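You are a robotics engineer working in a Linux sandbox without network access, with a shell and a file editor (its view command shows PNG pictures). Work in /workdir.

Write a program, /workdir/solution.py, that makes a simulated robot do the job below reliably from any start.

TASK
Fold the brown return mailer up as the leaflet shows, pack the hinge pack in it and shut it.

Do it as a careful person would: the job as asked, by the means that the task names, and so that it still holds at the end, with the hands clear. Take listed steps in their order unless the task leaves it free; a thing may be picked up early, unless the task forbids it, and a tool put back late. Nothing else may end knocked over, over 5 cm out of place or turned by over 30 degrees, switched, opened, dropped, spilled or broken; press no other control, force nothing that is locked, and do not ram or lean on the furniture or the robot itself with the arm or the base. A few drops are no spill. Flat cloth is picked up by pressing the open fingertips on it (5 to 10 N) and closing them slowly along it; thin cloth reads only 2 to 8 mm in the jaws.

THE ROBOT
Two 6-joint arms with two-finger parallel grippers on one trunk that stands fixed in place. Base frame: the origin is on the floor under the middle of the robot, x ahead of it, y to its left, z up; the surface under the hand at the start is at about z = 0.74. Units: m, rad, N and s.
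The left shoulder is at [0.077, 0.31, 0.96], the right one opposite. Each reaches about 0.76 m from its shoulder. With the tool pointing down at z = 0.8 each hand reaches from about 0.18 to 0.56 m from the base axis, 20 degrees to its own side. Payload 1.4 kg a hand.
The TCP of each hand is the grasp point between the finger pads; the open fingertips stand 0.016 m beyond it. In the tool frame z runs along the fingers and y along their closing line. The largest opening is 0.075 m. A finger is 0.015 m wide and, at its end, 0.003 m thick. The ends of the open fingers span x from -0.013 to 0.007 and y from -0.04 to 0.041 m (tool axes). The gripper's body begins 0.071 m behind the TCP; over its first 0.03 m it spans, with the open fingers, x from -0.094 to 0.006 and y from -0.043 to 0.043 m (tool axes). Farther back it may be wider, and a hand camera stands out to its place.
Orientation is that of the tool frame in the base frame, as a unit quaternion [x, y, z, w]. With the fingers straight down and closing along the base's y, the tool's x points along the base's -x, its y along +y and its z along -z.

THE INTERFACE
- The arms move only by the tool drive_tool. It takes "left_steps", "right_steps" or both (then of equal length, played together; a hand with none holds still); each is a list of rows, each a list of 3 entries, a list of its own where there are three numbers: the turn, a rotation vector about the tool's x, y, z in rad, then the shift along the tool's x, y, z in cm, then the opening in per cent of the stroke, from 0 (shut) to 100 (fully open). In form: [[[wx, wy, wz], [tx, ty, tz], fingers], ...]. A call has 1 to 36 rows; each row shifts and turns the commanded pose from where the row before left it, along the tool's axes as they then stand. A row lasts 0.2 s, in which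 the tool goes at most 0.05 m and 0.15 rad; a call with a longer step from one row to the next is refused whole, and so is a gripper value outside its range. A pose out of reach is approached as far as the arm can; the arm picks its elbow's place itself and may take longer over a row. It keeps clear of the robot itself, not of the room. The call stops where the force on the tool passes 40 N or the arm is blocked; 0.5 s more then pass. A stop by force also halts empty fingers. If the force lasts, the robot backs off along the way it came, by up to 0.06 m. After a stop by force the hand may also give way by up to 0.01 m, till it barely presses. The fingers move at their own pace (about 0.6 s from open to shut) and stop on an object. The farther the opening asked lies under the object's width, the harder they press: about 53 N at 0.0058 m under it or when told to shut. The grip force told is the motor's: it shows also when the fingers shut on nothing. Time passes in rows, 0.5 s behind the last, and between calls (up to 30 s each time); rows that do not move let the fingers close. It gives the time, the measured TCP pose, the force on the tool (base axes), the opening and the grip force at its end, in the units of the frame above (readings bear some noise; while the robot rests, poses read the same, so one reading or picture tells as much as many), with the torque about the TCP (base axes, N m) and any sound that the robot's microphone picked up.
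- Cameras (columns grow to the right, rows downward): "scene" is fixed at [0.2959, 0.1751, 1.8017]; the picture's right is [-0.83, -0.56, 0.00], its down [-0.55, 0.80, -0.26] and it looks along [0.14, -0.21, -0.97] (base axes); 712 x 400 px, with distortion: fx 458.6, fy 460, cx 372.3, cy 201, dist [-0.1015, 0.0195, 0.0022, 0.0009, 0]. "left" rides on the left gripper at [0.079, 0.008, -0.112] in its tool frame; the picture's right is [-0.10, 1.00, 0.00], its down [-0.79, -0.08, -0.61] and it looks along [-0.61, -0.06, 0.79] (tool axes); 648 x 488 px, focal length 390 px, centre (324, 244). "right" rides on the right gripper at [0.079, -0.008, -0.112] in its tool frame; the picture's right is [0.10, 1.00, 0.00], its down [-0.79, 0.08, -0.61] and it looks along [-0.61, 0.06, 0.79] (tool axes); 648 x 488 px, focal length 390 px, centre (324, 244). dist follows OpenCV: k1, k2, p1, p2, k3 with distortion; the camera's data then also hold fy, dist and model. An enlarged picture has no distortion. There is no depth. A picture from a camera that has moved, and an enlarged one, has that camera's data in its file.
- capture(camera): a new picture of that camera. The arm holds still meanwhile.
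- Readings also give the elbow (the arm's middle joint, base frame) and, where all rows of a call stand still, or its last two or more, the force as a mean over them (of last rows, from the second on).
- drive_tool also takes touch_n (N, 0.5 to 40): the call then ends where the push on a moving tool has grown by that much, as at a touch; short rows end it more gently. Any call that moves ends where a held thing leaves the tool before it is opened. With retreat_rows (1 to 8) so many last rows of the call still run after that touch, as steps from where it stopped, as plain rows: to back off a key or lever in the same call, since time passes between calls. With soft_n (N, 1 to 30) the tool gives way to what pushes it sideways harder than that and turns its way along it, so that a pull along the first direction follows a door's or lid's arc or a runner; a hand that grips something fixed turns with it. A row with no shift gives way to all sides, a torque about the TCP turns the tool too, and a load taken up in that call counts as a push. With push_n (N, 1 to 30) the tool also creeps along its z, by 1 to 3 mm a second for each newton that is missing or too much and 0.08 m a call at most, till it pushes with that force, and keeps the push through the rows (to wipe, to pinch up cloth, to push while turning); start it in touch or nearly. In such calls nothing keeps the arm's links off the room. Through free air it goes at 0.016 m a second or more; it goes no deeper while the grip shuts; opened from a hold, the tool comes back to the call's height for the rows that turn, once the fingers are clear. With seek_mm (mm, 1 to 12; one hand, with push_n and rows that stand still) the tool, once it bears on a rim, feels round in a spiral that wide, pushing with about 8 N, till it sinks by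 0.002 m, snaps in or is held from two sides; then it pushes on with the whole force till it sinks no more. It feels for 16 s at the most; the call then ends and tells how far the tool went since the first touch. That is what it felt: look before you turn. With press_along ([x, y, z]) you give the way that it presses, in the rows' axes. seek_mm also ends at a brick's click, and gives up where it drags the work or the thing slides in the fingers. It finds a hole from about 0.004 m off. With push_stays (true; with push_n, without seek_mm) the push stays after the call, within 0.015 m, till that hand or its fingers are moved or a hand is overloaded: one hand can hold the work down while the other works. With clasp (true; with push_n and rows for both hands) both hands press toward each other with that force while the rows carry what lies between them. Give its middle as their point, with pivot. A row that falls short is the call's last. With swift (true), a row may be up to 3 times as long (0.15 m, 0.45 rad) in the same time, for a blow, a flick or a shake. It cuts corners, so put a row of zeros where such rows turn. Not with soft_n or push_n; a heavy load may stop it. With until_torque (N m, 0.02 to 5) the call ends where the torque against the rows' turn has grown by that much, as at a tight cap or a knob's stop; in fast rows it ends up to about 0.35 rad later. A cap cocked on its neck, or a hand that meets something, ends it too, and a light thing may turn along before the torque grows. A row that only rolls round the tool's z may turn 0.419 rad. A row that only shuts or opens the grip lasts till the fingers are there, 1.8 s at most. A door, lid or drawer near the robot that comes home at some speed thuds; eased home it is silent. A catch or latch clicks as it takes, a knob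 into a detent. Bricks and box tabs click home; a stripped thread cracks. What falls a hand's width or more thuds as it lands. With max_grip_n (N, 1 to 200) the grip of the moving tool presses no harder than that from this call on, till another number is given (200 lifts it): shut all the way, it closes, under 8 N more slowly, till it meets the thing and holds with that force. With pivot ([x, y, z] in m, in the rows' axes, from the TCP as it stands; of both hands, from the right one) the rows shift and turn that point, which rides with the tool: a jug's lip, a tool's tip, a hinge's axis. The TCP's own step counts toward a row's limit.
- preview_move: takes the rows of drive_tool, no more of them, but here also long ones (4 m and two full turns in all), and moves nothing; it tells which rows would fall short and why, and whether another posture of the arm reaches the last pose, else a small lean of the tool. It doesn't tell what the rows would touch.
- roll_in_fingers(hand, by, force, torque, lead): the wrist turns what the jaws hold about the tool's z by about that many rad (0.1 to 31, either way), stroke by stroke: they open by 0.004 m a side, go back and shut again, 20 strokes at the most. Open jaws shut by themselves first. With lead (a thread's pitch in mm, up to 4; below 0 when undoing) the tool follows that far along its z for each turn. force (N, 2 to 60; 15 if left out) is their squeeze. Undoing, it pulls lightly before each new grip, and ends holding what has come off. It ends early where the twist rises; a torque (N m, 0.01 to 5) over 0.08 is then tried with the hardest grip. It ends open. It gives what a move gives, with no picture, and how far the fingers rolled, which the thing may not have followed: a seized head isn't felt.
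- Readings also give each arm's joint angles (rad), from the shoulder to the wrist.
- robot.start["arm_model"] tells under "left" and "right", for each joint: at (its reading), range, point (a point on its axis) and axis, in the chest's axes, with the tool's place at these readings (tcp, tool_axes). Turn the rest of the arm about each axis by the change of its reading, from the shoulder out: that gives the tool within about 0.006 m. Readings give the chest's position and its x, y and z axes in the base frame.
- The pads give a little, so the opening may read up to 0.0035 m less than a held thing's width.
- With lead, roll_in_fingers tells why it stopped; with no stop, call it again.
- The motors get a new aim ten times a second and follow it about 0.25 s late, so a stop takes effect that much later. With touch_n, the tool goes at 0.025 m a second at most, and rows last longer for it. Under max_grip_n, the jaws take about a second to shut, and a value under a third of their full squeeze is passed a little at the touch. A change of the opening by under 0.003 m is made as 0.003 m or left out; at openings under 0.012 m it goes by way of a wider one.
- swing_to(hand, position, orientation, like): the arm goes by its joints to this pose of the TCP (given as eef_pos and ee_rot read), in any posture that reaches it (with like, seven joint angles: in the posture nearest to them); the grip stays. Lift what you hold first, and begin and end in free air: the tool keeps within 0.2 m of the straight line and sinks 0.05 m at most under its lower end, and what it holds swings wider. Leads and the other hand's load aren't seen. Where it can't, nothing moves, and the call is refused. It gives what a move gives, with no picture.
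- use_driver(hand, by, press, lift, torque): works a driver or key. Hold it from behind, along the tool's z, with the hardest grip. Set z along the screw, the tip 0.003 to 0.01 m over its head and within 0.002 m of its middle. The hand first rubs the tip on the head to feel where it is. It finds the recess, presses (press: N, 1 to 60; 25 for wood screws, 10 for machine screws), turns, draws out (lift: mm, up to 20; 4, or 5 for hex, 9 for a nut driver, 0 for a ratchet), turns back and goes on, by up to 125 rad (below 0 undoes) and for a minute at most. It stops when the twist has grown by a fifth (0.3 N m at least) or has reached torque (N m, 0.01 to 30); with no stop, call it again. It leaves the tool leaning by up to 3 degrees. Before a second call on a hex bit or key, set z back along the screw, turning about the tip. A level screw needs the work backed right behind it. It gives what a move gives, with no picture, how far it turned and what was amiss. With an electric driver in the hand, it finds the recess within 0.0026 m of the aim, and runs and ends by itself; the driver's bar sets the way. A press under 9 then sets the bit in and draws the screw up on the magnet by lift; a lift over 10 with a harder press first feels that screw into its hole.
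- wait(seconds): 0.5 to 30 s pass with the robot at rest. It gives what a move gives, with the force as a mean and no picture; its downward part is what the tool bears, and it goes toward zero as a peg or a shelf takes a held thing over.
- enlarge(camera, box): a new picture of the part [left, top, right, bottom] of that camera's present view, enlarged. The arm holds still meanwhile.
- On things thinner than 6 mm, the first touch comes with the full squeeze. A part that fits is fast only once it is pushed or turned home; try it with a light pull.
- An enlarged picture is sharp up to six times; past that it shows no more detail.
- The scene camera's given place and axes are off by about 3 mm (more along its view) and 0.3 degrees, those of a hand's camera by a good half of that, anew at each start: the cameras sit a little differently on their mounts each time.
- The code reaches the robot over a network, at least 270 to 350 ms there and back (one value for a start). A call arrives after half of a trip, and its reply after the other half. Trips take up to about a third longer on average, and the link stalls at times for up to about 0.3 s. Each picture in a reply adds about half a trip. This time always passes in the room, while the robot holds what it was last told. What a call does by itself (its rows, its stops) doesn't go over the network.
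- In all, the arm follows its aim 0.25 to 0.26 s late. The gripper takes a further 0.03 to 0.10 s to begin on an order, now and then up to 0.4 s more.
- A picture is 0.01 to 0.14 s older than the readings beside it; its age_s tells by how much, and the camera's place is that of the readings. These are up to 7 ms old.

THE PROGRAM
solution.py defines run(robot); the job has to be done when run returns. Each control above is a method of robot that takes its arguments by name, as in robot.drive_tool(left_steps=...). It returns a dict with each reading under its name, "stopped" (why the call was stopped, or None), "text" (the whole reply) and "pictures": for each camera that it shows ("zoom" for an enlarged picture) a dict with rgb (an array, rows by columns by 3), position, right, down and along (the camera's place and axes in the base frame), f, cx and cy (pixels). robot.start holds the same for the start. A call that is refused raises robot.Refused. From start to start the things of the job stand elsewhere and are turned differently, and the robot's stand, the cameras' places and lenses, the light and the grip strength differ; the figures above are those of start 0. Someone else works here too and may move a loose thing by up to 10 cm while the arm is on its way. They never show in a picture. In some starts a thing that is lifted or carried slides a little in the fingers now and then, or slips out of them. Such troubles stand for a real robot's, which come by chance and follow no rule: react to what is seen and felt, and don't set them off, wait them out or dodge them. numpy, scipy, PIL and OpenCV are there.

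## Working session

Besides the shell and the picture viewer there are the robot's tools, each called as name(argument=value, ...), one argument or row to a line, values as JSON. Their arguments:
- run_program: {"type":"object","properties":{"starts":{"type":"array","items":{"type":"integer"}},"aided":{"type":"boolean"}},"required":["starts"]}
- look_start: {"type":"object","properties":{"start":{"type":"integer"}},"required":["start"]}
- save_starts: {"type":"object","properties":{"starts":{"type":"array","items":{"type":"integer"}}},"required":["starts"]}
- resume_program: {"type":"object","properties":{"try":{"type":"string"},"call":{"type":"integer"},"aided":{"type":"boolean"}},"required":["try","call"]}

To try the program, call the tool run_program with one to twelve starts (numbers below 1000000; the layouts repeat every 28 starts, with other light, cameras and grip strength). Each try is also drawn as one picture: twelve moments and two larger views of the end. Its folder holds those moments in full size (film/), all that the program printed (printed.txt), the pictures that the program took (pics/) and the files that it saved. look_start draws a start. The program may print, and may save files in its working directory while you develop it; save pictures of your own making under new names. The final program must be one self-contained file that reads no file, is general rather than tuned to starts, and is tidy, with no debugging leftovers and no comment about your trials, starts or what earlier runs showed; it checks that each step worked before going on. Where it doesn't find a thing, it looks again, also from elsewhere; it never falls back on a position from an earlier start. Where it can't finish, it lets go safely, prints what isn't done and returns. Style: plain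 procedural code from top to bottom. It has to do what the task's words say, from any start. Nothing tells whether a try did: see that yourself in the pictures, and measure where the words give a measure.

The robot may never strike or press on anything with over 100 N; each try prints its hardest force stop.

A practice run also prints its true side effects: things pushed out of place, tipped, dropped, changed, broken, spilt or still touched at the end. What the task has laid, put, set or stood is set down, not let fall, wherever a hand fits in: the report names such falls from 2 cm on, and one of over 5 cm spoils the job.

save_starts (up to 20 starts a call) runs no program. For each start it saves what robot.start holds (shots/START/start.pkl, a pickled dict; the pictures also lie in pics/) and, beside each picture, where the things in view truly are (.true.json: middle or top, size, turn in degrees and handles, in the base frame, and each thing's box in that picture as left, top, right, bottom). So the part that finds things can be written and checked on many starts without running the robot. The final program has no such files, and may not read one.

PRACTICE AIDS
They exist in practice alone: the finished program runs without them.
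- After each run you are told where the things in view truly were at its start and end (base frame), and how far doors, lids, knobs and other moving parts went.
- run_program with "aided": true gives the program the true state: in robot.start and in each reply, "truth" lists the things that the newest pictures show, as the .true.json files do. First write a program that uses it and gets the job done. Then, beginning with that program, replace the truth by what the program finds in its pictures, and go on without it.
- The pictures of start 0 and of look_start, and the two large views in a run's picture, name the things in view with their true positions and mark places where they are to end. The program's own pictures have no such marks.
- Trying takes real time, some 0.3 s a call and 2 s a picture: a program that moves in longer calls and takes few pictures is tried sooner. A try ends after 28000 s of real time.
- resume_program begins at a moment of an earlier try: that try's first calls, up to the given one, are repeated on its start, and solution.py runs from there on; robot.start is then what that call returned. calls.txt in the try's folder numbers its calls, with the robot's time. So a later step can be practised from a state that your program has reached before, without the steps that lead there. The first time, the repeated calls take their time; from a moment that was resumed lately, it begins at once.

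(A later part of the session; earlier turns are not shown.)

run_program(
  starts=[1033,1034,1035,1036,1037,1038,1039,1040,1041,1042,1043],
)

```text
start 1033: the program ran to its end; ended at 1281 s after 626 calls; force stops 0; side effects: none; picture: runs/100_start1033/film.png
truly, at the start (base frame, m): brown return mailer middle [0.463, -0.245, 0.741], turned -78.0 degrees; hinge pack middle [0.691, 0.018, 0.753], turned -89.0 degrees; brown return mailer inside top [0.467, -0.244, 0.743], turned -78.0 degrees; brown return mailer front wall middle [0.384, -0.261, 0.741], turned to 0.0 degrees (shut 90.0, open 0.0); brown return mailer left front ear middle [0.362, -0.15, 0.741], turned to -0.0 degrees (shut 90.0, open 0.0); brown return mailer right front ear middle [0.409, -0.372, 0.741], turned to -0.0 degrees (shut 90.0, open 0.0); brown return mailer left outer wall middle [0.439, -0.127, 0.741], turned to -0.0 degrees (shut 90.0, open 0.0); brown return mailer left wall top middle [0.432, -0.098, 0.741], turned to 0.0 degrees (shut 90.0, open 0.0); brown return mailer left inner wall middle [0.426, -0.069, 0.741], turned to 0.0 degrees (shut 90.0, open 0.0); brown return mailer right outer wall middle [0.487, -0.362, 0.741], turned to -0.0 degrees (shut 90.0, open 0.0); brown return mailer back wall middle [0.542, -0.228, 0.741], turned to -0.0 degrees (shut 90.0, open 0.0); brown return mailer right wall top middle [0.494, -0.392, 0.741], turned to 0.0 degrees (shut 90.0, open 0.0); brown return mailer left back ear middle [0.517, -0.118, 0.741], turned to 0.0 degrees (shut 90.0, open 0.0); brown return mailer right inner wall middle [0.499, -0.42, 0.741], turned to 0.0 degrees (shut 90.0, open 0.0); brown return mailer right back ear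 middle [0.564, -0.34, 0.741], turned to 0.0 degrees (shut 90.0, open 0.0); brown return mailer lid middle [0.619, -0.212, 0.741], turned to -0.0 degrees (shut 90.0, open 0.0)
truly, at the end (base frame, m): brown return mailer middle [0.426, 0.006, 0.741], turned -149.0 degrees; hinge pack middle [0.436, -0.018, 0.756], turned -149.0 degrees; brown return mailer inside top [0.428, 0.002, 0.743], turned -149.0 degrees; brown return mailer right wall top middle [0.348, -0.041, 0.795], turned to 81.0 degrees (shut 90.0, open 0.0); brown return mailer right outer wall middle [0.345, -0.043, 0.768], turned to 89.5 degrees (shut 90.0, open 0.0); brown return mailer right inner wall middle [0.352, -0.039, 0.77], turned to 98.1 degrees (shut 90.0, open 0.0); brown return mailer right lid wing middle [0.355, -0.037, 0.773], turned to 88.8 degrees (shut 90.0, open 0.0); brown return mailer front wall middle [0.397, 0.052, 0.768], turned to 89.1 degrees (shut 90.0, open 0.0); brown return mailer tuck flap middle [0.399, 0.05, 0.767], turned to 88.3 degrees (shut 90.0, open 0.0); brown return mailer back wall middle [0.453, -0.04, 0.768], turned to 91.3 degrees (shut 90.0, open 0.0); brown return mailer left wall top middle [0.503, 0.052, 0.795], turned to 80.9 degrees (shut 90.0, open 0.0); brown return mailer left lid wing middle [0.496, 0.048, 0.773], turned to 88.8 degrees (shut 90.0, open 0.0); brown return mailer left inner wall middle [0.5, 0.05, 0.77], turned to 98.2 degrees (shut 90.0, open 0.0); brown return mailer lid middle [0.426, 0.005, 0.792], turned to 91.2 degrees (shut 90.0, open 0.0); brown return mailer left outer wall middle [0.506, 0.054, 0.768], turned to 89.5 degrees (shut 90.0, open 0.0)
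truly, parts that move: brown return mailer front wall turns from 90 (shut) to 0 (open) degrees: 0 at the start, 0 to 114.4 on the way, 89.1 at the end; brown return mailer left front ear turns from 90 (shut) to 0 (open) degrees: -0 at the start, -0.2 to 166.1 on the way, 89.5 at the end; brown return mailer right front ear turns from 90 (shut) to 0 (open) degrees: -0 at the start, -0 to 169 on the way, 89.5 at the end; brown return mailer left outer wall turns from 90 (shut) to 0 (open) degrees: -0 at the start, -0.1 to 90.7 on the way, 89.5 at the end; brown return mailer left wall top turns from 90 (shut) to 0 (open) degrees: 0 at the start, 0 to 94 on the way, 80.9 at the end; brown return mailer left inner wall turns from 90 (shut) to 0 (open) degrees: 0 at the start, 0 to 108 on the way, 98.2 at the end; brown return mailer right outer wall turns from 90 (shut) to 0 (open) degrees: -0 at the start, -0.2 to 90.5 on the way, 89.5 at the end; brown return mailer back wall turns from 90 (shut) to 0 (open) degrees: -0 at the start, -0 to 144.5 on the way, 91.3 at the end
The mailer is folded, packed and shut.

start 1034: the program ran to its end; ended at 1275 s after 649 calls; force stops 0; side effects: none; picture: runs/100_start1034/film.png
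truly, at the start (base frame, m): brown return mailer middle [0.449, -0.122, 0.742], turned -86.0 degrees; hinge pack middle [0.575, 0.064, 0.753], turned -89.0 degrees; brown return mailer inside top [0.453, -0.122, 0.743], turned -86.0 degrees; brown return mailer right front ear middle [0.378, -0.241, 0.742], turned to -0.0 degrees (shut 90.0, open 0.0); brown return mailer front wall middle [0.369, -0.128, 0.742], turned to 0.0 degrees (shut 90.0, open 0.0); brown return mailer right outer wall middle [0.457, -0.242, 0.742], turned to -0.0 degrees (shut 90.0, open 0.0); brown return mailer right wall top middle [0.459, -0.272, 0.742], turned to 0.0 degrees (shut 90.0, open 0.0); brown return mailer right inner wall middle [0.461, -0.301, 0.742], turned to 0.0 degrees (shut 90.0, open 0.0); brown return mailer left front ear middle [0.363, -0.014, 0.742], turned to -0.0 degrees (shut 90.0, open 0.0); brown return mailer right back ear middle [0.536, -0.23, 0.742], turned to -0.0 degrees (shut 90.0, open 0.0); brown return mailer back wall middle [0.53, -0.117, 0.742], turned to -0.0 degrees (shut 90.0, open 0.0); brown return mailer left outer wall middle [0.441, -0.002, 0.742], turned to -0.0 degrees (shut 90.0, open 0.0); brown return mailer left wall top middle [0.439, 0.027, 0.742], turned to 0.0 degrees (shut 90.0, open 0.0); brown return mailer left back ear middle [0.521, -0.004, 0.742], turned to 0.0 degrees (shut 90.0, open 0.0); brown return mailer right lid wing middle [0.616, -0.212, 0.742], turned to 0.0 degrees (shut 90.0, open 0.0); brown return mailer left inner wall middle [0.437, 0.057, 0.742], turned to 0.0 degrees (shut 90.0, open 0.0)
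truly, at the end (base frame, m): brown return mailer middle [0.429, -0.002, 0.741], turned -150.0 degrees; hinge pack middle [0.44, -0.025, 0.756], turned -150.0 degrees; brown return mailer inside top [0.431, -0.005, 0.743], turned -150.0 degrees; brown return mailer right wall top middle [0.351, -0.047, 0.795], turned to 80.7 degrees (shut 90.0, open 0.0); brown return mailer right outer wall middle [0.348, -0.049, 0.768], turned to 89.5 degrees (shut 90.0, open 0.0); brown return mailer right inner wall middle [0.354, -0.045, 0.77], turned to 98.5 degrees (shut 90.0, open 0.0); brown return mailer right lid wing middle [0.357, -0.043, 0.773], turned to 88.8 degrees (shut 90.0, open 0.0); brown return mailer front wall middle [0.401, 0.045, 0.768], turned to 89.2 degrees (shut 90.0, open 0.0); brown return mailer tuck flap middle [0.403, 0.043, 0.767], turned to 88.2 degrees (shut 90.0, open 0.0); brown return mailer back wall middle [0.455, -0.048, 0.768], turned to 91.3 degrees (shut 90.0, open 0.0); brown return mailer left wall top middle [0.507, 0.044, 0.795], turned to 81.6 degrees (shut 90.0, open 0.0); brown return mailer lid middle [0.429, -0.002, 0.792], turned to 91.3 degrees (shut 90.0, open 0.0); brown return mailer left lid wing middle [0.5, 0.04, 0.773], turned to 88.8 degrees (shut 90.0, open 0.0); brown return mailer left inner wall middle [0.503, 0.042, 0.769], turned to 97.5 degrees (shut 90.0, open 0.0); brown return mailer left outer wall middle [0.51, 0.045, 0.768], turned to 89.5 degrees (shut 90.0, open 0.0)
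truly, parts that move: brown return mailer right front ear turns from 90 (shut) to 0 (open) degrees: -0 at the start, -0 to 168.5 on the way, 89.5 at the end; brown return mailer front wall turns from 90 (shut) to 0 (open) degrees: 0 at the start, 0 to 114.4 on the way, 89.2 at the end; brown return mailer right outer wall turns from 90 (shut) to 0 (open) degrees: -0 at the start, -0 to 90.5 on the way, 89.5 at the end; brown return mailer right wall top turns from 90 (shut) to 0 (open) degrees: 0 at the start, 0 to 99.5 on the way, 80.7 at the end; brown return mailer right inner wall turns from 90 (shut) to 0 (open) degrees: 0 at the start, 0 to 106.6 on the way, 98.5 at the end; brown return mailer left front ear turns from 90 (shut) to 0 (open) degrees: -0 at the start, -0 to 167.6 on the way, 89.5 at the end; brown return mailer right back ear turns from 90 (shut) to 0 (open) degrees: -0 at the start, -19.4 to 157.2 on the way, 89.5 at the end; brown return mailer back wall turns from 90 (shut) to 0 (open) degrees: -0 at the start, -0 to 144.7 on the way, 91.3 at the end
Trying to pack the hinge pack: the hinge pack isn't in the jaws.
The mailer is folded, packed and shut.

start 1035: the program ran to its end; ended at 1188 s after 593 calls; force stops 0; side effects: none; picture: runs/100_start1035/film.png
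truly, at the start (base frame, m): brown return mailer middle [0.438, -0.102, 0.741], turned -58.0 degrees; hinge pack middle [0.611, 0.147, 0.753], turned -87.0 degrees; brown return mailer inside top [0.442, -0.1, 0.743], turned -58.0 degrees; brown return mailer front wall middle [0.37, -0.145, 0.741], turned to 0.0 degrees (shut 90.0, open 0.0); brown return mailer right front ear middle [0.431, -0.241, 0.741], turned to -0.0 degrees (shut 90.0, open 0.0); brown return mailer right outer wall middle [0.501, -0.204, 0.741], turned to -0.0 degrees (shut 90.0, open 0.0); brown return mailer right wall top middle [0.517, -0.23, 0.741], turned to 0.0 degrees (shut 90.0, open 0.0); brown return mailer left front ear middle [0.311, -0.048, 0.741], turned to -0.0 degrees (shut 90.0, open 0.0); brown return mailer right inner wall middle [0.533, -0.255, 0.741], turned to 0.0 degrees (shut 90.0, open 0.0); brown return mailer back wall middle [0.507, -0.06, 0.741], turned to -0.0 degrees (shut 90.0, open 0.0); brown return mailer right back ear middle [0.565, -0.157, 0.741], turned to 0.0 degrees (shut 90.0, open 0.0); brown return mailer left outer wall middle [0.375, 0.0, 0.741], turned to -0.0 degrees (shut 90.0, open 0.0); brown return mailer left wall top middle [0.36, 0.025, 0.741], turned to 0.0 degrees (shut 90.0, open 0.0); brown return mailer left back ear middle [0.446, 0.036, 0.741], turned to 0.0 degrees (shut 90.0, open 0.0); brown return mailer left inner wall middle [0.344, 0.05, 0.741], turned to 0.0 degrees (shut 90.0, open 0.0); brown return mailer lid middle [0.574, -0.019, 0.741], turned to -0.0 degrees (shut 90.0, open 0.0)
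truly, at the end (base frame, m): brown return mailer middle [0.432, -0.011, 0.741], turned -150.0 degrees; hinge pack middle [0.445, -0.033, 0.756], turned -150.0 degrees; brown return mailer inside top [0.434, -0.014, 0.743], turned -150.0 degrees; brown return mailer right wall top middle [0.354, -0.056, 0.795], turned to 80.9 degrees (shut 90.0, open 0.0); brown return mailer right outer wall middle [0.351, -0.058, 0.768], turned to 89.5 degrees (shut 90.0, open 0.0); brown return mailer right inner wall middle [0.358, -0.054, 0.77], turned to 98.3 degrees (shut 90.0, open 0.0); brown return mailer right lid wing middle [0.361, -0.053, 0.773], turned to 88.8 degrees (shut 90.0, open 0.0); brown return mailer front wall middle [0.405, 0.036, 0.768], turned to 89.2 degrees (shut 90.0, open 0.0); brown return mailer back wall middle [0.459, -0.057, 0.768], turned to 91.3 degrees (shut 90.0, open 0.0); brown return mailer tuck flap middle [0.406, 0.034, 0.767], turned to 88.3 degrees (shut 90.0, open 0.0); brown return mailer lid middle [0.432, -0.011, 0.792], turned to 91.2 degrees (shut 90.0, open 0.0); brown return mailer left wall top middle [0.51, 0.035, 0.795], turned to 81.1 degrees (shut 90.0, open 0.0)
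truly, parts that move: brown return mailer front wall turns from 90 (shut) to 0 (open) degrees: 0 at the start, -0.1 to 114.3 on the way, 89.2 at the end; brown return mailer right front ear turns from 90 (shut) to 0 (open) degrees: -0 at the start, -0 to 167.6 on the way, 89.5 at the end; brown return mailer right outer wall turns from 90 (shut) to 0 (open) degrees: -0 at the start, -0 to 90.5 on the way, 89.5 at the end; brown return mailer right wall top turns from 90 (shut) to 0 (open) degrees: 0 at the start, -0.1 to 98.7 on the way, 80.9 at the end; brown return mailer left front ear turns from 90 (shut) to 0 (open) degrees: -0 at the start, -0 to 169.7 on the way, 89.5 at the end; brown return mailer right inner wall turns from 90 (shut) to 0 (open) degrees: 0 at the start, 0 to 109.9 on the way, 98.3 at the end; brown return mailer back wall turns from 90 (shut) to 0 (open) degrees: -0 at the start, -0 to 145.5 on the way, 91.3 at the end; brown return mailer right back ear turns from 90 (shut) to 0 (open) degrees: 0 at the start, -21.5 to 154.6 on the way, 89.5 at the end
Trying to pack the hinge pack: the hinge pack isn't in the jaws.
The mailer is folded, packed and shut.

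start 1036: the program ran to its end; ended at 1153 s after 581 calls; force stops 0; side effects: none; picture: runs/100_start1036/film.png
truly, at the start (base frame, m): brown return mailer middle [0.395, -0.1, 0.741], turned -95.0 degrees; hinge pack middle [0.508, 0.188, 0.753], turned -88.0 degrees; brown return mailer inside top [0.399, -0.101, 0.743], turned -95.0 degrees; brown return mailer right front ear middle [0.307, -0.207, 0.741], turned to -0.0 degrees (shut 90.0, open 0.0); brown return mailer front wall middle [0.315, -0.094, 0.741], turned to -0.0 degrees (shut 90.0, open 0.0); brown return mailer right outer wall middle [0.385, -0.22, 0.741], turned to -0.0 degrees (shut 90.0, open 0.0); brown return mailer right wall top middle [0.383, -0.25, 0.741], turned to 0.0 degrees (shut 90.0, open 0.0); brown return mailer right inner wall middle [0.381, -0.279, 0.741], turned to 0.0 degrees (shut 90.0, open 0.0); brown return mailer left front ear middle [0.325, 0.019, 0.741], turned to -0.0 degrees (shut 90.0, open 0.0); brown return mailer right back ear middle [0.465, -0.22, 0.741], turned to 0.0 degrees (shut 90.0, open 0.0); brown return mailer back wall middle [0.475, -0.107, 0.741], turned to -0.0 degrees (shut 90.0, open 0.0); brown return mailer left outer wall middle [0.404, 0.019, 0.741], turned to -0.0 degrees (shut 90.0, open 0.0); brown return mailer left wall top middle [0.406, 0.049, 0.741], turned to 0.0 degrees (shut 90.0, open 0.0); brown return mailer left back ear middle [0.483, 0.007, 0.741], turned to 0.0 degrees (shut 90.0, open 0.0); brown return mailer right lid wing middle [0.547, -0.214, 0.741], turned to 0.0 degrees (shut 90.0, open 0.0); brown return mailer left inner wall middle [0.409, 0.078, 0.741], turned to 0.0 degrees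 (shut 90.0, open 0.0)
truly, at the end (base frame, m): brown return mailer middle [0.437, -0.01, 0.741], turned -149.0 degrees; hinge pack middle [0.451, -0.031, 0.756], turned -149.0 degrees; brown return mailer inside top [0.439, -0.013, 0.743], turned -149.0 degrees; brown return mailer right wall top middle [0.36, -0.056, 0.795], turned to 79.4 degrees (shut 90.0, open 0.0); brown return mailer right outer wall middle [0.357, -0.058, 0.768], turned to 89.6 degrees (shut 90.0, open 0.0); brown return mailer right inner wall middle [0.363, -0.054, 0.77], turned to 99.7 degrees (shut 90.0, open 0.0); brown return mailer right lid wing middle [0.366, -0.053, 0.773], turned to 88.8 degrees (shut 90.0, open 0.0); seat cover middle [0.562, -0.669, 0.798], its own corners [[0.432, -0.786, 0.799], [0.68, -0.791, 0.799], [0.687, -0.559, 0.799], [0.439, -0.554, 0.799]], 100% lying open; stool seat board middle [0.56, -0.67, 0.789], turned 0.0 degrees; brown return mailer back wall middle [0.465, -0.056, 0.768], turned to 91.3 degrees (shut 90.0, open 0.0); brown return mailer front wall middle [0.409, 0.037, 0.768], turned to 89.1 degrees (shut 90.0, open 0.0); brown return mailer tuck flap middle [0.41, 0.034, 0.767], turned to 88.3 degrees (shut 90.0, open 0.0); brown return mailer lid middle [0.437, -0.01, 0.792], turned to 91.2 degrees (shut 90.0, open 0.0); brown return mailer left wall top middle [0.514, 0.037, 0.795], turned to 80.1 degrees (shut 90.0, open 0.0)
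truly, parts that move: brown return mailer right front ear turns from 90 (shut) to 0 (open) degrees: -0 at the start, -0 to 170.1 on the way, 89.5 at the end; brown return mailer front wall turns from 90 (shut) to 0 (open) degrees: -0 at the start, -0.1 to 114.2 on the way, 89.1 at the end; brown return mailer right outer wall turns from 90 (shut) to 0 (open) degrees: -0 at the start, -0 to 90.5 on the way, 89.6 at the end; brown return mailer right wall top turns from 90 (shut) to 0 (open) degrees: 0 at the start, -0.1 to 99.4 on the way, 79.4 at the end; brown return mailer right inner wall turns from 90 (shut) to 0 (open) degrees: 0 at the start, 0 to 105.3 on the way, 99.7 at the end; brown return mailer left front ear turns from 90 (shut) to 0 (open) degrees: -0 at the start, -0 to 171.6 on the way, 89.5 at the end; brown return mailer right back ear turns from 90 (shut) to 0 (open) degrees: 0 at the start, -16.6 to 152.3 on the way, 89.5 at the end; brown return mailer back wall turns from 90 (shut) to 0 (open) degrees: -0 at the start, -0 to 143.7 on the way, 91.3 at the end
The mailer is folded, packed and shut.

start 1037: the program ran to its end; ended at 1193 s after 601 calls; force stops 0; side effects: none; picture: runs/100_start1037/film.png
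truly, at the start (base frame, m): brown return mailer middle [0.449, -0.132, 0.741], turned -120.0 degrees; hinge pack middle [0.634, 0.132, 0.753], turned -91.0 degrees; brown return mailer inside top [0.453, -0.134, 0.743], turned -120.0 degrees; brown return mailer right front ear middle [0.324, -0.191, 0.741], turned to -0.0 degrees (shut 90.0, open 0.0); brown return mailer right outer wall middle [0.389, -0.237, 0.741], turned to -0.0 degrees (shut 90.0, open 0.0); brown return mailer right wall top middle [0.374, -0.262, 0.741], turned to 0.0 degrees (shut 90.0, open 0.0); brown return mailer front wall middle [0.38, -0.092, 0.741], turned to 0.0 degrees (shut 90.0, open 0.0); brown return mailer right inner wall middle [0.36, -0.288, 0.741], turned to 0.0 degrees (shut 90.0, open 0.0); brown return mailer right back ear middle [0.461, -0.27, 0.741], turned to 0.0 degrees (shut 90.0, open 0.0); brown return mailer back wall middle [0.519, -0.173, 0.741], turned to -0.0 degrees (shut 90.0, open 0.0); brown return mailer left front ear middle [0.437, 0.005, 0.741], turned to -0.0 degrees (shut 90.0, open 0.0); brown return mailer right lid wing middle [0.538, -0.3, 0.741], turned to 0.0 degrees (shut 90.0, open 0.0); brown return mailer left outer wall middle [0.509, -0.028, 0.741], turned to -0.0 degrees (shut 90.0, open 0.0); brown return mailer lid middle [0.587, -0.212, 0.741], turned to -0.0 degrees (shut 90.0, open 0.0); brown return mailer left back ear middle [0.574, -0.074, 0.741], turned to 0.0 degrees (shut 90.0, open 0.0); brown return mailer left wall top middle [0.524, -0.003, 0.741], turned to 0.0 degrees (shut 90.0, open 0.0)
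truly, at the end (base frame, m): brown return mailer middle [0.424, 0.001, 0.741], turned -149.0 degrees; hinge pack middle [0.437, -0.021, 0.756], turned -149.0 degrees; brown return mailer inside top [0.426, -0.003, 0.743], turned -149.0 degrees; brown return mailer right wall top middle [0.346, -0.046, 0.795], turned to 79.7 degrees (shut 90.0, open 0.0); brown return mailer right outer wall middle [0.344, -0.047, 0.768], turned to 89.6 degrees (shut 90.0, open 0.0); brown return mailer right inner wall middle [0.35, -0.044, 0.77], turned to 99.4 degrees (shut 90.0, open 0.0); brown return mailer right lid wing middle [0.353, -0.042, 0.773], turned to 88.8 degrees (shut 90.0, open 0.0); brown return mailer front wall middle [0.396, 0.048, 0.768], turned to 89.0 degrees (shut 90.0, open 0.0); brown return mailer tuck flap middle [0.397, 0.045, 0.767], turned to 88.4 degrees (shut 90.0, open 0.0); brown return mailer back wall middle [0.451, -0.045, 0.768], turned to 91.4 degrees (shut 90.0, open 0.0); brown return mailer left wall top middle [0.501, 0.047, 0.795], turned to 80.7 degrees (shut 90.0, open 0.0); brown return mailer left lid wing middle [0.494, 0.043, 0.773], turned to 88.8 degrees (shut 90.0, open 0.0); brown return mailer lid middle [0.424, 0.001, 0.792], turned to 91.1 degrees (shut 90.0, open 0.0); brown return mailer left inner wall middle [0.498, 0.046, 0.77], turned to 98.4 degrees (shut 90.0, open 0.0); brown return mailer left outer wall middle [0.504, 0.049, 0.768], turned to 89.5 degrees (shut 90.0, open 0.0)
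truly, parts that move: brown return mailer right front ear turns from 90 (shut) to 0 (open) degrees: -0 at the start, -0 to 166.4 on the way, 89.5 at the end; brown return mailer right outer wall turns from 90 (shut) to 0 (open) degrees: -0 at the start, -0 to 90.5 on the way, 89.6 at the end; brown return mailer right wall top turns from 90 (shut) to 0 (open) degrees: 0 at the start, -0.1 to 99.4 on the way, 79.7 at the end; brown return mailer front wall turns from 90 (shut) to 0 (open) degrees: 0 at the start, 0 to 113.5 on the way, 89 at the end; brown return mailer right inner wall turns from 90 (shut) to 0 (open) degrees: 0 at the start, 0 to 111.3 on the way, 99.4 at the end; brown return mailer right back ear turns from 90 (shut) to 0 (open) degrees: 0 at the start, -21.3 to 154.5 on the way, 89.5 at the end; brown return mailer back wall turns from 90 (shut) to 0 (open) degrees: -0 at the start, -0 to 145.5 on the way, 91.4 at the end; brown return mailer left front ear turns from 90 (shut) to 0 (open) degrees: -0 at the start, -0 to 171.3 on the way, 89.5 at the end
Trying to pack the hinge pack: the hinge pack isn't in the jaws.
The mailer is folded, packed and shut.

start 1038: the program ran to its end; ended at 1264 s after 607 calls; force stops 0; side effects: none; picture: runs/100_start1038/film.png
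truly, at the start (base frame, m): brown return mailer middle [0.363, -0.149, 0.741], turned 15.0 degrees; hinge pack middle [0.574, 0.07, 0.753], turned -89.0 degrees; brown return mailer inside top [0.362, -0.145, 0.743], turned 15.0 degrees; brown return mailer left outer wall middle [0.247, -0.179, 0.741], turned to -0.0 degrees (shut 90.0, open 0.0); brown return mailer left wall top middle [0.218, -0.186, 0.741], turned to -0.0 degrees (shut 90.0, open 0.0); brown return mailer left front ear middle [0.273, -0.254, 0.741], turned to -0.0 degrees (shut 90.0, open 0.0); brown return mailer left inner wall middle [0.19, -0.194, 0.741], turned to -0.0 degrees (shut 90.0, open 0.0); brown return mailer left back ear middle [0.233, -0.1, 0.741], turned to 0.0 degrees (shut 90.0, open 0.0); brown return mailer front wall middle [0.383, -0.226, 0.741], turned to 0.0 degrees (shut 90.0, open 0.0); brown return mailer back wall middle [0.343, -0.071, 0.741], turned to -0.0 degrees (shut 90.0, open 0.0); brown return mailer left lid wing middle [0.225, -0.019, 0.741], turned to 0.0 degrees (shut 90.0, open 0.0); brown return mailer lid middle [0.323, 0.006, 0.741], turned to -0.0 degrees (shut 90.0, open 0.0); brown return mailer right outer wall middle [0.479, -0.119, 0.741], turned to -0.0 degrees (shut 90.0, open 0.0); brown return mailer right front ear middle [0.493, -0.197, 0.741], turned to -0.0 degrees (shut 90.0, open 0.0); brown return mailer right back ear middle [0.453, -0.044, 0.741], turned to 0.0 degrees (shut 90.0, open 0.0); brown return mailer right wall top middle [0.508, -0.111, 0.741], turned to 0.0 degrees (shut 90.0, open 0.0)
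truly, at the end (base frame, m): brown return mailer middle [0.432, -0.006, 0.741], turned -150.0 degrees; hinge pack middle [0.442, -0.031, 0.756], turned -150.0 degrees; brown return mailer inside top [0.434, -0.01, 0.743], turned -150.0 degrees; brown return mailer right wall top middle [0.354, -0.052, 0.795], turned to 80.8 degrees (shut 90.0, open 0.0); brown return mailer right outer wall middle [0.352, -0.053, 0.768], turned to 89.5 degrees (shut 90.0, open 0.0); brown return mailer right inner wall middle [0.358, -0.05, 0.77], turned to 98.3 degrees (shut 90.0, open 0.0); brown return mailer right lid wing middle [0.361, -0.048, 0.773], turned to 88.8 degrees (shut 90.0, open 0.0); brown return mailer front wall middle [0.405, 0.041, 0.768], turned to 89.1 degrees (shut 90.0, open 0.0); brown return mailer back wall middle [0.459, -0.053, 0.768], turned to 91.3 degrees (shut 90.0, open 0.0); brown return mailer tuck flap middle [0.407, 0.038, 0.767], turned to 88.4 degrees (shut 90.0, open 0.0); brown return mailer lid middle [0.433, -0.007, 0.792], turned to 91.2 degrees (shut 90.0, open 0.0); brown return mailer left wall top middle [0.511, 0.039, 0.795], turned to 80.3 degrees (shut 90.0, open 0.0)
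truly, parts that move: brown return mailer left outer wall turns from 90 (shut) to 0 (open) degrees: -0 at the start, -0 to 90.6 on the way, 89.6 at the end; brown return mailer left wall top turns from 90 (shut) to 0 (open) degrees: -0 at the start, -0 to 92.3 on the way, 80.3 at the end; brown return mailer left front ear turns from 90 (shut) to 0 (open) degrees: -0 at the start, -0 to 164.2 on the way, 89.5 at the end; brown return mailer left inner wall turns from 90 (shut) to 0 (open) degrees: -0 at the start, -0 to 104.1 on the way, 98.8 at the end; brown return mailer left back ear turns from 90 (shut) to 0 (open) degrees: 0 at the start, -16.1 to 149 on the way, 89.5 at the end; brown return mailer front wall turns from 90 (shut) to 0 (open) degrees: 0 at the start, -0.1 to 114.4 on the way, 89.1 at the end; brown return mailer back wall turns from 90 (shut) to 0 (open) degrees: -0 at the start, -0 to 143.5 on the way, 91.3 at the end; brown return mailer left lid wing turns from 90 (shut) to 0 (open) degrees: 0 at the start, 0 to 143.9 on the way, 88.8 at the end
The mailer is folded, packed and shut.

start 1039: the program ran to its end; ended at 1180 s after 594 calls; force stops 0; side effects: none; picture: runs/100_start1039/film.png
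truly, at the start (base frame, m): brown return mailer middle [0.402, -0.065, 0.741], turned -105.0 degrees; hinge pack middle [0.549, 0.185, 0.753], turned -89.0 degrees; brown return mailer inside top [0.406, -0.066, 0.743], turned -105.0 degrees; brown return mailer right wall top middle [0.363, -0.209, 0.741], turned to 0.0 degrees (shut 90.0, open 0.0); brown return mailer right outer wall middle [0.371, -0.181, 0.741], turned to -0.0 degrees (shut 90.0, open 0.0); brown return mailer right inner wall middle [0.356, -0.238, 0.741], turned to 0.0 degrees (shut 90.0, open 0.0); brown return mailer right front ear middle [0.297, -0.154, 0.741], turned to -0.0 degrees (shut 90.0, open 0.0); brown return mailer right back ear middle [0.449, -0.195, 0.741], turned to 0.0 degrees (shut 90.0, open 0.0); brown return mailer front wall middle [0.325, -0.044, 0.741], turned to 0.0 degrees (shut 90.0, open 0.0); brown return mailer back wall middle [0.48, -0.086, 0.741], turned to -0.0 degrees (shut 90.0, open 0.0); brown return mailer right lid wing middle [0.531, -0.204, 0.741], turned to 0.0 degrees (shut 90.0, open 0.0); brown return mailer lid middle [0.556, -0.106, 0.741], turned to -0.0 degrees (shut 90.0, open 0.0); brown return mailer left outer wall middle [0.434, 0.051, 0.741], turned to -0.0 degrees (shut 90.0, open 0.0); brown return mailer left front ear middle [0.356, 0.065, 0.741], turned to -0.0 degrees (shut 90.0, open 0.0); brown return mailer left back ear middle [0.508, 0.024, 0.741], turned to 0.0 degrees (shut 90.0, open 0.0); brown return mailer tuck flap middle [0.629, -0.126, 0.741], turned to -0.0 degrees (shut 90.0, open 0.0)
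truly, at the end (base frame, m): brown return mailer middle [0.436, 0.001, 0.741], turned -150.0 degrees; hinge pack middle [0.45, -0.021, 0.756], turned -150.0 degrees; brown return mailer inside top [0.438, -0.003, 0.743], turned -150.0 degrees; brown return mailer right wall top middle [0.358, -0.044, 0.795], turned to 80.3 degrees (shut 90.0, open 0.0); brown return mailer right outer wall middle [0.355, -0.046, 0.768], turned to 89.6 degrees (shut 90.0, open 0.0); brown return mailer right inner wall middle [0.362, -0.042, 0.77], turned to 98.8 degrees (shut 90.0, open 0.0); brown return mailer right lid wing middle [0.365, -0.041, 0.773], turned to 88.8 degrees (shut 90.0, open 0.0); brown return mailer front wall middle [0.409, 0.048, 0.768], turned to 89.1 degrees (shut 90.0, open 0.0); brown return mailer tuck flap middle [0.411, 0.045, 0.767], turned to 88.3 degrees (shut 90.0, open 0.0); brown return mailer back wall middle [0.463, -0.045, 0.768], turned to 91.3 degrees (shut 90.0, open 0.0); seat cover middle [0.612, -0.669, 0.798], its own corners [[0.482, -0.786, 0.799], [0.73, -0.791, 0.799], [0.737, -0.559, 0.799], [0.489, -0.554, 0.799]], 100% lying open; stool seat board middle [0.61, -0.67, 0.789], turned 0.0 degrees; brown return mailer left wall top middle [0.514, 0.046, 0.795], turned to 81.1 degrees (shut 90.0, open 0.0); brown return mailer lid middle [0.437, 0.0, 0.792], turned to 91.2 degrees (shut 90.0, open 0.0); brown return mailer left lid wing middle [0.508, 0.042, 0.773], turned to 88.8 degrees (shut 90.0, open 0.0); brown return mailer left inner wall middle [0.511, 0.044, 0.77], turned to 98.1 degrees (shut 90.0, open 0.0)
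truly, parts that move: brown return mailer right wall top turns from 90 (shut) to 0 (open) degrees: 0 at the start, 0 to 99.2 on the way, 80.3 at the end; brown return mailer right outer wall turns from 90 (shut) to 0 (open) degrees: -0 at the start, -0 to 90.5 on the way, 89.6 at the end; brown return mailer right inner wall turns from 90 (shut) to 0 (open) degrees: 0 at the start, 0 to 110.7 on the way, 98.8 at the end; brown return mailer right front ear turns from 90 (shut) to 0 (open) degrees: -0 at the start, -0 to 166.9 on the way, 89.5 at the end; brown return mailer right back ear turns from 90 (shut) to 0 (open) degrees: 0 at the start, -16.1 to 160.1 on the way, 89.5 at the end; brown return mailer front wall turns from 90 (shut) to 0 (open) degrees: 0 at the start, -0.1 to 114.2 on the way, 89.1 at the end; brown return mailer back wall turns from 90 (shut) to 0 (open) degrees: -0 at the start, -0 to 143.5 on the way, 91.3 at the end; brown return mailer right lid wing turns from 90 (shut) to 0 (open) degrees: 0 at the start, -1.4 to 142.6 on the way, 88.8 at the end
The mailer is folded, packed and shut.

start 1040: the program ran to its end; ended at 1191 s after 586 calls; force stops 0; side effects: none; picture: runs/100_start1040/film.png
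truly, at the start (base frame, m): brown return mailer middle [0.474, -0.082, 0.741], turned -94.0 degrees; hinge pack middle [0.659, 0.146, 0.753], turned -92.0 degrees; brown return mailer inside top [0.478, -0.082, 0.743], turned -94.0 degrees; brown return mailer right front ear middle [0.386, -0.189, 0.741], turned to -0.0 degrees (shut 90.0, open 0.0); brown return mailer right wall top middle [0.462, -0.232, 0.741], turned to 0.0 degrees (shut 90.0, open 0.0); brown return mailer right inner wall middle [0.46, -0.261, 0.741], turned to 0.0 degrees (shut 90.0, open 0.0); brown return mailer right outer wall middle [0.465, -0.202, 0.741], turned to -0.0 degrees (shut 90.0, open 0.0); brown return mailer front wall middle [0.394, -0.076, 0.741], turned to 0.0 degrees (shut 90.0, open 0.0); brown return mailer right back ear middle [0.544, -0.201, 0.741], turned to 0.0 degrees (shut 90.0, open 0.0); brown return mailer back wall middle [0.554, -0.088, 0.741], turned to -0.0 degrees (shut 90.0, open 0.0); brown return mailer right lid wing middle [0.626, -0.195, 0.741], turned to 0.0 degrees (shut 90.0, open 0.0); brown return mailer left front ear middle [0.404, 0.037, 0.741], turned to -0.0 degrees (shut 90.0, open 0.0); brown return mailer left outer wall middle [0.483, 0.037, 0.741], turned to -0.0 degrees (shut 90.0, open 0.0); brown return mailer lid middle [0.633, -0.094, 0.741], turned to -0.0 degrees (shut 90.0, open 0.0); brown return mailer left wall top middle [0.485, 0.067, 0.741], turned to 0.0 degrees (shut 90.0, open 0.0); brown return mailer left back ear middle [0.561, 0.025, 0.741], turned to 0.0 degrees (shut 90.0, open 0.0)
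truly, at the end (base frame, m): brown return mailer middle [0.426, -0.004, 0.741], turned -150.0 degrees; hinge pack middle [0.436, -0.028, 0.756], turned -150.0 degrees; brown return mailer inside top [0.427, -0.008, 0.743], turned -150.0 degrees; brown return mailer right wall top middle [0.347, -0.049, 0.795], turned to 79.9 degrees (shut 90.0, open 0.0); brown return mailer right outer wall middle [0.344, -0.051, 0.768], turned to 89.6 degrees (shut 90.0, open 0.0); brown return mailer right inner wall middle [0.35, -0.047, 0.77], turned to 99.2 degrees (shut 90.0, open 0.0); brown return mailer right lid wing middle [0.354, -0.045, 0.773], turned to 88.8 degrees (shut 90.0, open 0.0); brown return mailer front wall middle [0.399, 0.043, 0.768], turned to 89.1 degrees (shut 90.0, open 0.0); brown return mailer tuck flap middle [0.4, 0.04, 0.767], turned to 88.4 degrees (shut 90.0, open 0.0); brown return mailer back wall middle [0.452, -0.051, 0.768], turned to 91.3 degrees (shut 90.0, open 0.0); brown return mailer left wall top middle [0.504, 0.04, 0.795], turned to 81.4 degrees (shut 90.0, open 0.0); brown return mailer lid middle [0.426, -0.005, 0.792], turned to 91.2 degrees (shut 90.0, open 0.0); brown return mailer left lid wing middle [0.497, 0.036, 0.773], turned to 88.8 degrees (shut 90.0, open 0.0); brown return mailer left inner wall middle [0.501, 0.038, 0.77], turned to 97.8 degrees (shut 90.0, open 0.0); brown return mailer left outer wall middle [0.507, 0.042, 0.768], turned to 89.5 degrees (shut 90.0, open 0.0)
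truly, parts that move: brown return mailer right front ear turns from 90 (shut) to 0 (open) degrees: -0 at the start, -0.1 to 165.5 on the way, 89.5 at the end; brown return mailer right wall top turns from 90 (shut) to 0 (open) degrees: 0 at the start, -0.1 to 99.3 on the way, 79.9 at the end; brown return mailer right inner wall turns from 90 (shut) to 0 (open) degrees: 0 at the start, 0 to 105.2 on the way, 99.2 at the end; brown return mailer right outer wall turns from 90 (shut) to 0 (open) degrees: -0 at the start, -0.2 to 90.5 on the way, 89.6 at the end; brown return mailer front wall turns from 90 (shut) to 0 (open) degrees: 0 at the start, 0 to 114.7 on the way, 89.1 at the end; brown return mailer right back ear turns from 90 (shut) to 0 (open) degrees: 0 at the start, -22.2 to 158.2 on the way, 89.5 at the end; brown return mailer back wall turns from 90 (shut) to 0 (open) degrees: -0 at the start, -0 to 145.8 on the way, 91.3 at the end; brown return mailer right lid wing turns from 90 (shut) to 0 (open) degrees: 0 at the start, -1.5 to 141.9 on the way, 88.8 at the end
The mailer is folded, packed and shut.

start 1041: the program ran to its end; ended at 1168 s after 568 calls; force stops 0; side effects: none; picture: runs/100_start1041/film.png
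truly, at the start (base frame, m): brown return mailer middle [0.461, 0.019, 0.741], turned -110.0 degrees; hinge pack middle [0.605, 0.215, 0.753], turned -90.0 degrees; brown return mailer inside top [0.465, 0.018, 0.743], turned -110.0 degrees; brown return mailer right front ear middle [0.348, -0.061, 0.741], turned to -0.0 degrees (shut 90.0, open 0.0); brown return mailer right wall top middle [0.411, -0.122, 0.741], turned to 0.0 degrees (shut 90.0, open 0.0); brown return mailer right inner wall middle [0.401, -0.149, 0.741], turned to 0.0 degrees (shut 90.0, open 0.0); brown return mailer right outer wall middle [0.421, -0.094, 0.741], turned to -0.0 degrees (shut 90.0, open 0.0); brown return mailer front wall middle [0.386, 0.046, 0.741], turned to 0.0 degrees (shut 90.0, open 0.0); brown return mailer right back ear middle [0.497, -0.114, 0.741], turned to 0.0 degrees (shut 90.0, open 0.0); brown return mailer left front ear middle [0.425, 0.153, 0.741], turned to -0.0 degrees (shut 90.0, open 0.0); brown return mailer back wall middle [0.537, -0.008, 0.741], turned to -0.0 degrees (shut 90.0, open 0.0); brown return mailer left outer wall middle [0.501, 0.132, 0.741], turned to -0.0 degrees (shut 90.0, open 0.0); brown return mailer right lid wing middle [0.578, -0.13, 0.741], turned to 0.0 degrees (shut 90.0, open 0.0); brown return mailer left wall top middle [0.511, 0.16, 0.741], turned to 0.0 degrees (shut 90.0, open 0.0); brown return mailer lid middle [0.611, -0.034, 0.741], turned to -0.0 degrees (shut 90.0, open 0.0); brown return mailer left back ear middle [0.574, 0.099, 0.741], turned to 0.0 degrees (shut 90.0, open 0.0)
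truly, at the end (base frame, m): brown return mailer middle [0.444, -0.005, 0.741], turned -149.0 degrees; hinge pack middle [0.454, -0.029, 0.756], turned -149.0 degrees; brown return mailer inside top [0.446, -0.008, 0.743], turned -149.0 degrees; brown return mailer right wall top middle [0.367, -0.052, 0.795], turned to 80.5 degrees (shut 90.0, open 0.0); brown return mailer right outer wall middle [0.364, -0.053, 0.768], turned to 89.5 degrees (shut 90.0, open 0.0); brown return mailer right inner wall middle [0.37, -0.05, 0.77], turned to 98.7 degrees (shut 90.0, open 0.0); brown return mailer right lid wing middle [0.374, -0.048, 0.773], turned to 88.8 degrees (shut 90.0, open 0.0); brown return mailer front wall middle [0.416, 0.041, 0.768], turned to 89.2 degrees (shut 90.0, open 0.0); brown return mailer tuck flap middle [0.417, 0.039, 0.767], turned to 88.2 degrees (shut 90.0, open 0.0); brown return mailer back wall middle [0.472, -0.051, 0.768], turned to 91.2 degrees (shut 90.0, open 0.0); brown return mailer lid middle [0.444, -0.005, 0.792], turned to 91.3 degrees (shut 90.0, open 0.0); brown return mailer left wall top middle [0.521, 0.042, 0.795], turned to 81.2 degrees (shut 90.0, open 0.0); seat cover middle [0.662, -0.619, 0.798], its own corners [[0.532, -0.736, 0.799], [0.78, -0.741, 0.799], [0.787, -0.509, 0.799], [0.539, -0.504, 0.799]], 100% lying open; stool seat board middle [0.66, -0.62, 0.789], turned 0.0 degrees
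truly, parts that move: brown return mailer right front ear turns from 90 (shut) to 0 (open) degrees: -0 at the start, -0 to 168 on the way, 89.5 at the end; brown return mailer right wall top turns from 90 (shut) to 0 (open) degrees: 0 at the start, -0.1 to 99.3 on the way, 80.5 at the end; brown return mailer right inner wall turns from 90 (shut) to 0 (open) degrees: 0 at the start, 0 to 108.6 on the way, 98.7 at the end; brown return mailer right outer wall turns from 90 (shut) to 0 (open) degrees: -0 at the start, -0 to 90.5 on the way, 89.5 at the end; brown return mailer front wall turns from 90 (shut) to 0 (open) degrees: 0 at the start, -0.1 to 114.1 on the way, 89.2 at the end; brown return mailer right back ear turns from 90 (shut) to 0 (open) degrees: 0 at the start, -20.3 to 157.8 on the way, 89.5 at the end; brown return mailer left front ear turns from 90 (shut) to 0 (open) degrees: -0 at the start, -0 to 168 on the way, 89.5 at the end; brown return mailer back wall turns from 90 (shut) to 0 (open) degrees: -0 at the start, -0 to 145.1 on the way, 91.2 at the end
The mailer is folded, packed and shut.

start 1042: the program ran to its end; ended at 1161 s after 581 calls; force stops 1, the hardest at 40 N; side effects: none; picture: runs/100_start1042/film.png
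truly, at the start (base frame, m): brown return mailer middle [0.4, -0.064, 0.741], turned 28.0 degrees; hinge pack middle [0.582, 0.238, 0.753], turned -89.0 degrees; brown return mailer inside top [0.398, -0.061, 0.743], turned 28.0 degrees; brown return mailer left front ear middle [0.336, -0.187, 0.741], turned to -0.0 degrees (shut 90.0, open 0.0); brown return mailer left outer wall middle [0.294, -0.12, 0.741], turned to -0.0 degrees (shut 90.0, open 0.0); brown return mailer front wall middle [0.437, -0.135, 0.741], turned to 0.0 degrees (shut 90.0, open 0.0); brown return mailer left wall top middle [0.267, -0.134, 0.741], turned to 0.0 degrees (shut 90.0, open 0.0); brown return mailer left inner wall middle [0.241, -0.147, 0.741], turned to 0.0 degrees (shut 90.0, open 0.0); brown return mailer left back ear middle [0.263, -0.047, 0.741], turned to 0.0 degrees (shut 90.0, open 0.0); brown return mailer back wall middle [0.362, 0.007, 0.741], turned to -0.0 degrees (shut 90.0, open 0.0); brown return mailer right front ear middle [0.537, -0.082, 0.741], turned to -0.0 degrees (shut 90.0, open 0.0); brown return mailer right outer wall middle [0.506, -0.008, 0.741], turned to -0.0 degrees (shut 90.0, open 0.0); brown return mailer left lid wing middle [0.236, 0.031, 0.741], turned to 0.0 degrees (shut 90.0, open 0.0); brown return mailer lid middle [0.326, 0.077, 0.741], turned to -0.0 degrees (shut 90.0, open 0.0); brown return mailer right wall top middle [0.532, 0.005, 0.741], turned to 0.0 degrees (shut 90.0, open 0.0); brown return mailer right back ear middle [0.463, 0.059, 0.741], turned to 0.0 degrees (shut 90.0, open 0.0)
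truly, at the end (base frame, m): brown return mailer middle [0.428, 0.007, 0.741], turned -148.0 degrees; hinge pack middle [0.421, 0.017, 0.756], turned -150.0 degrees; brown return mailer inside top [0.43, 0.004, 0.743], turned -148.0 degrees; brown return mailer right wall top middle [0.351, -0.041, 0.795], turned to 78.4 degrees (shut 90.0, open 0.0); brown return mailer front wall middle [0.399, 0.053, 0.768], turned to 89.3 degrees (shut 90.0, open 0.0); brown return mailer tuck flap middle [0.4, 0.051, 0.767], turned to 88.4 degrees (shut 90.0, open 0.0); brown return mailer right outer wall middle [0.349, -0.043, 0.768], turned to 89.6 degrees (shut 90.0, open 0.0); brown return mailer right inner wall middle [0.355, -0.039, 0.77], turned to 100.6 degrees (shut 90.0, open 0.0); brown return mailer right lid wing middle [0.358, -0.037, 0.773], turned to 88.8 degrees (shut 90.0, open 0.0); seat cover middle [0.612, -0.619, 0.798], its own corners [[0.482, -0.736, 0.799], [0.73, -0.741, 0.799], [0.737, -0.509, 0.799], [0.489, -0.504, 0.799]], 100% lying open; stool seat board middle [0.61, -0.62, 0.789], turned 0.0 degrees; brown return mailer left wall top middle [0.504, 0.055, 0.795], turned to 81.5 degrees (shut 90.0, open 0.0); brown return mailer back wall middle [0.456, -0.038, 0.768], turned to 91.2 degrees (shut 90.0, open 0.0); brown return mailer left lid wing middle [0.498, 0.051, 0.773], turned to 88.8 degrees (shut 90.0, open 0.0); brown return mailer left inner wall middle [0.501, 0.053, 0.769], turned to 97.6 degrees (shut 90.0, open 0.0); brown return mailer left outer wall middle [0.507, 0.057, 0.768], turned to 89.5 degrees (shut 90.0, open 0.0)
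truly, parts that move: brown return mailer left front ear turns from 90 (shut) to 0 (open) degrees: -0 at the start, -0 to 168.2 on the way, 89.5 at the end; brown return mailer left outer wall turns from 90 (shut) to 0 (open) degrees: -0 at the start, -0.2 to 90.5 on the way, 89.5 at the end; brown return mailer front wall turns from 90 (shut) to 0 (open) degrees: 0 at the start, -0.1 to 114 on the way, 89.3 at the end; brown return mailer left wall top turns from 90 (shut) to 0 (open) degrees: 0 at the start, -0.1 to 94.8 on the way, 81.5 at the end; brown return mailer left inner wall turns from 90 (shut) to 0 (open) degrees: 0 at the start, 0 to 108.6 on the way, 97.6 at the end; brown return mailer left back ear turns from 90 (shut) to 0 (open) degrees: 0 at the start, -19.5 to 147.6 on the way, 89.5 at the end; brown return mailer back wall turns from 90 (shut) to 0 (open) degrees: -0 at the start, -0 to 144.8 on the way, 91.2 at the end; brown return mailer right front ear turns from 90 (shut) to 0 (open) degrees: -0 at the start, -0 to 163.3 on the way, 89.5 at the end
The mailer is folded, packed and shut.

start 1043: the program ran to its end; ended at 1131 s after 565 calls; force stops 0; side effects: none; picture: runs/100_start1043/film.png
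truly, at the start (base frame, m): brown return mailer middle [0.491, -0.164, 0.741], turned -172.0 degrees; hinge pack middle [0.663, 0.141, 0.753], turned -90.0 degrees; brown return mailer inside top [0.491, -0.168, 0.743], turned -172.0 degrees; brown return mailer right inner wall middle [0.313, -0.187, 0.741], turned to -0.0 degrees (shut 90.0, open 0.0); brown return mailer right wall top middle [0.342, -0.183, 0.741], turned to -0.0 degrees (shut 90.0, open 0.0); brown return mailer right outer wall middle [0.372, -0.179, 0.741], turned to -0.0 degrees (shut 90.0, open 0.0); brown return mailer right front ear middle [0.368, -0.1, 0.741], turned to -0.0 degrees (shut 90.0, open 0.0); brown return mailer right back ear middle [0.389, -0.257, 0.741], turned to 0.0 degrees (shut 90.0, open 0.0); brown return mailer right lid wing middle [0.411, -0.336, 0.741], turned to 0.0 degrees (shut 90.0, open 0.0); brown return mailer front wall middle [0.48, -0.084, 0.741], turned to 0.0 degrees (shut 90.0, open 0.0); brown return mailer back wall middle [0.501, -0.244, 0.741], turned to -0.0 degrees (shut 90.0, open 0.0); brown return mailer lid middle [0.511, -0.322, 0.741], turned to -0.0 degrees (shut 90.0, open 0.0); brown return mailer left front ear middle [0.593, -0.07, 0.741], turned to -0.0 degrees (shut 90.0, open 0.0); brown return mailer tuck flap middle [0.521, -0.396, 0.741], turned to -0.0 degrees (shut 90.0, open 0.0); brown return mailer left outer wall middle [0.61, -0.148, 0.741], turned to -0.0 degrees (shut 90.0, open 0.0); brown return mailer left back ear middle [0.613, -0.227, 0.741], turned to 0.0 degrees (shut 90.0, open 0.0)
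truly, at the end (base frame, m): brown return mailer middle [0.417, 0.009, 0.741], turned -149.0 degrees; hinge pack middle [0.426, -0.015, 0.756], turned -150.0 degrees; brown return mailer inside top [0.419, 0.006, 0.743], turned -149.0 degrees; brown return mailer right wall top middle [0.339, -0.037, 0.795], turned to 83.7 degrees (shut 90.0, open 0.0); brown return mailer front wall middle [0.389, 0.056, 0.768], turned to 89.3 degrees (shut 90.0, open 0.0); brown return mailer tuck flap middle [0.391, 0.053, 0.767], turned to 88.2 degrees (shut 90.0, open 0.0); brown return mailer right outer wall middle [0.336, -0.038, 0.768], turned to 89.5 degrees (shut 90.0, open 0.0); brown return mailer right inner wall middle [0.342, -0.035, 0.769], turned to 95.4 degrees (shut 90.0, open 0.0); brown return mailer right lid wing middle [0.346, -0.033, 0.773], turned to 88.8 degrees (shut 90.0, open 0.0); brown return mailer left wall top middle [0.494, 0.055, 0.795], turned to 82.3 degrees (shut 90.0, open 0.0); brown return mailer back wall middle [0.444, -0.037, 0.768], turned to 91.2 degrees (shut 90.0, open 0.0); brown return mailer left lid wing middle [0.488, 0.051, 0.773], turned to 88.8 degrees (shut 90.0, open 0.0); brown return mailer lid middle [0.417, 0.009, 0.792], turned to 91.3 degrees (shut 90.0, open 0.0); brown return mailer left inner wall middle [0.491, 0.053, 0.769], turned to 96.8 degrees (shut 90.0, open 0.0); brown return mailer left outer wall middle [0.497, 0.057, 0.768], turned to 89.5 degrees (shut 90.0, open 0.0)
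truly, parts that move: brown return mailer right inner wall turns from 90 (shut) to 0 (open) degrees: -0 at the start, -0.1 to 107.9 on the way, 95.4 at the end; brown return mailer right wall top turns from 90 (shut) to 0 (open) degrees: -0 at the start, -0.2 to 99.3 on the way, 83.7 at the end; brown return mailer right outer wall turns from 90 (shut) to 0 (open) degrees: -0 at the start, -0.8 to 90.6 on the way, 89.5 at the end; brown return mailer right front ear turns from 90 (shut) to 0 (open) degrees: -0 at the start, -0 to 169.4 on the way, 89.5 at the end; brown return mailer right back ear turns from 90 (shut) to 0 (open) degrees: 0 at the start, -18.7 to 153 on the way, 89.5 at the end; brown return mailer right lid wing turns from 90 (shut) to 0 (open) degrees: 0 at the start, -1.4 to 141.6 on the way, 88.8 at the end; brown return mailer front wall turns from 90 (shut) to 0 (open) degrees: 0 at the start, -0.1 to 115.1 on the way, 89.3 at the end; brown return mailer back wall turns from 90 (shut) to 0 (open) degrees: -0 at the start, -0 to 144.5 on the way, 91.2 at the end
The mailer is folded, packed and shut.
```

```bash
cd /workdir; python3 - <<'E'
import cv2,glob,json,numpy as np
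ims=[]
for s in range(1033,1044):
    f=sorted(glob.glob(f'runs/100_start{s}/pics/*_zoom.png'))[-1]
    im=cv2.imread(f); h,w=im.shape[:2]; im=cv2.resize(im[:,w//2-h*5//8:w//2+h*5//8],(300,240),interpolation=cv2.INTER_AREA); cv2.putText(im,str(s),(4,18),0,0.6,(0,0,255),2); ims.append(im)
ims.append(ims[0]*0)
cv2.imwrite('w/m.jpg',np.vstack([np.hstack(ims[i:i+4]) for i in (0,4,8)]))
E
cat runs/100_start1042/printed.txt; cmp solution.py runs/100_start1042/solution.py && cmp solution.py w/final.py && echo "solution.py is the tested file"
```

```text
The mailer is folded, packed and shut.
solution.py is the tested file
```

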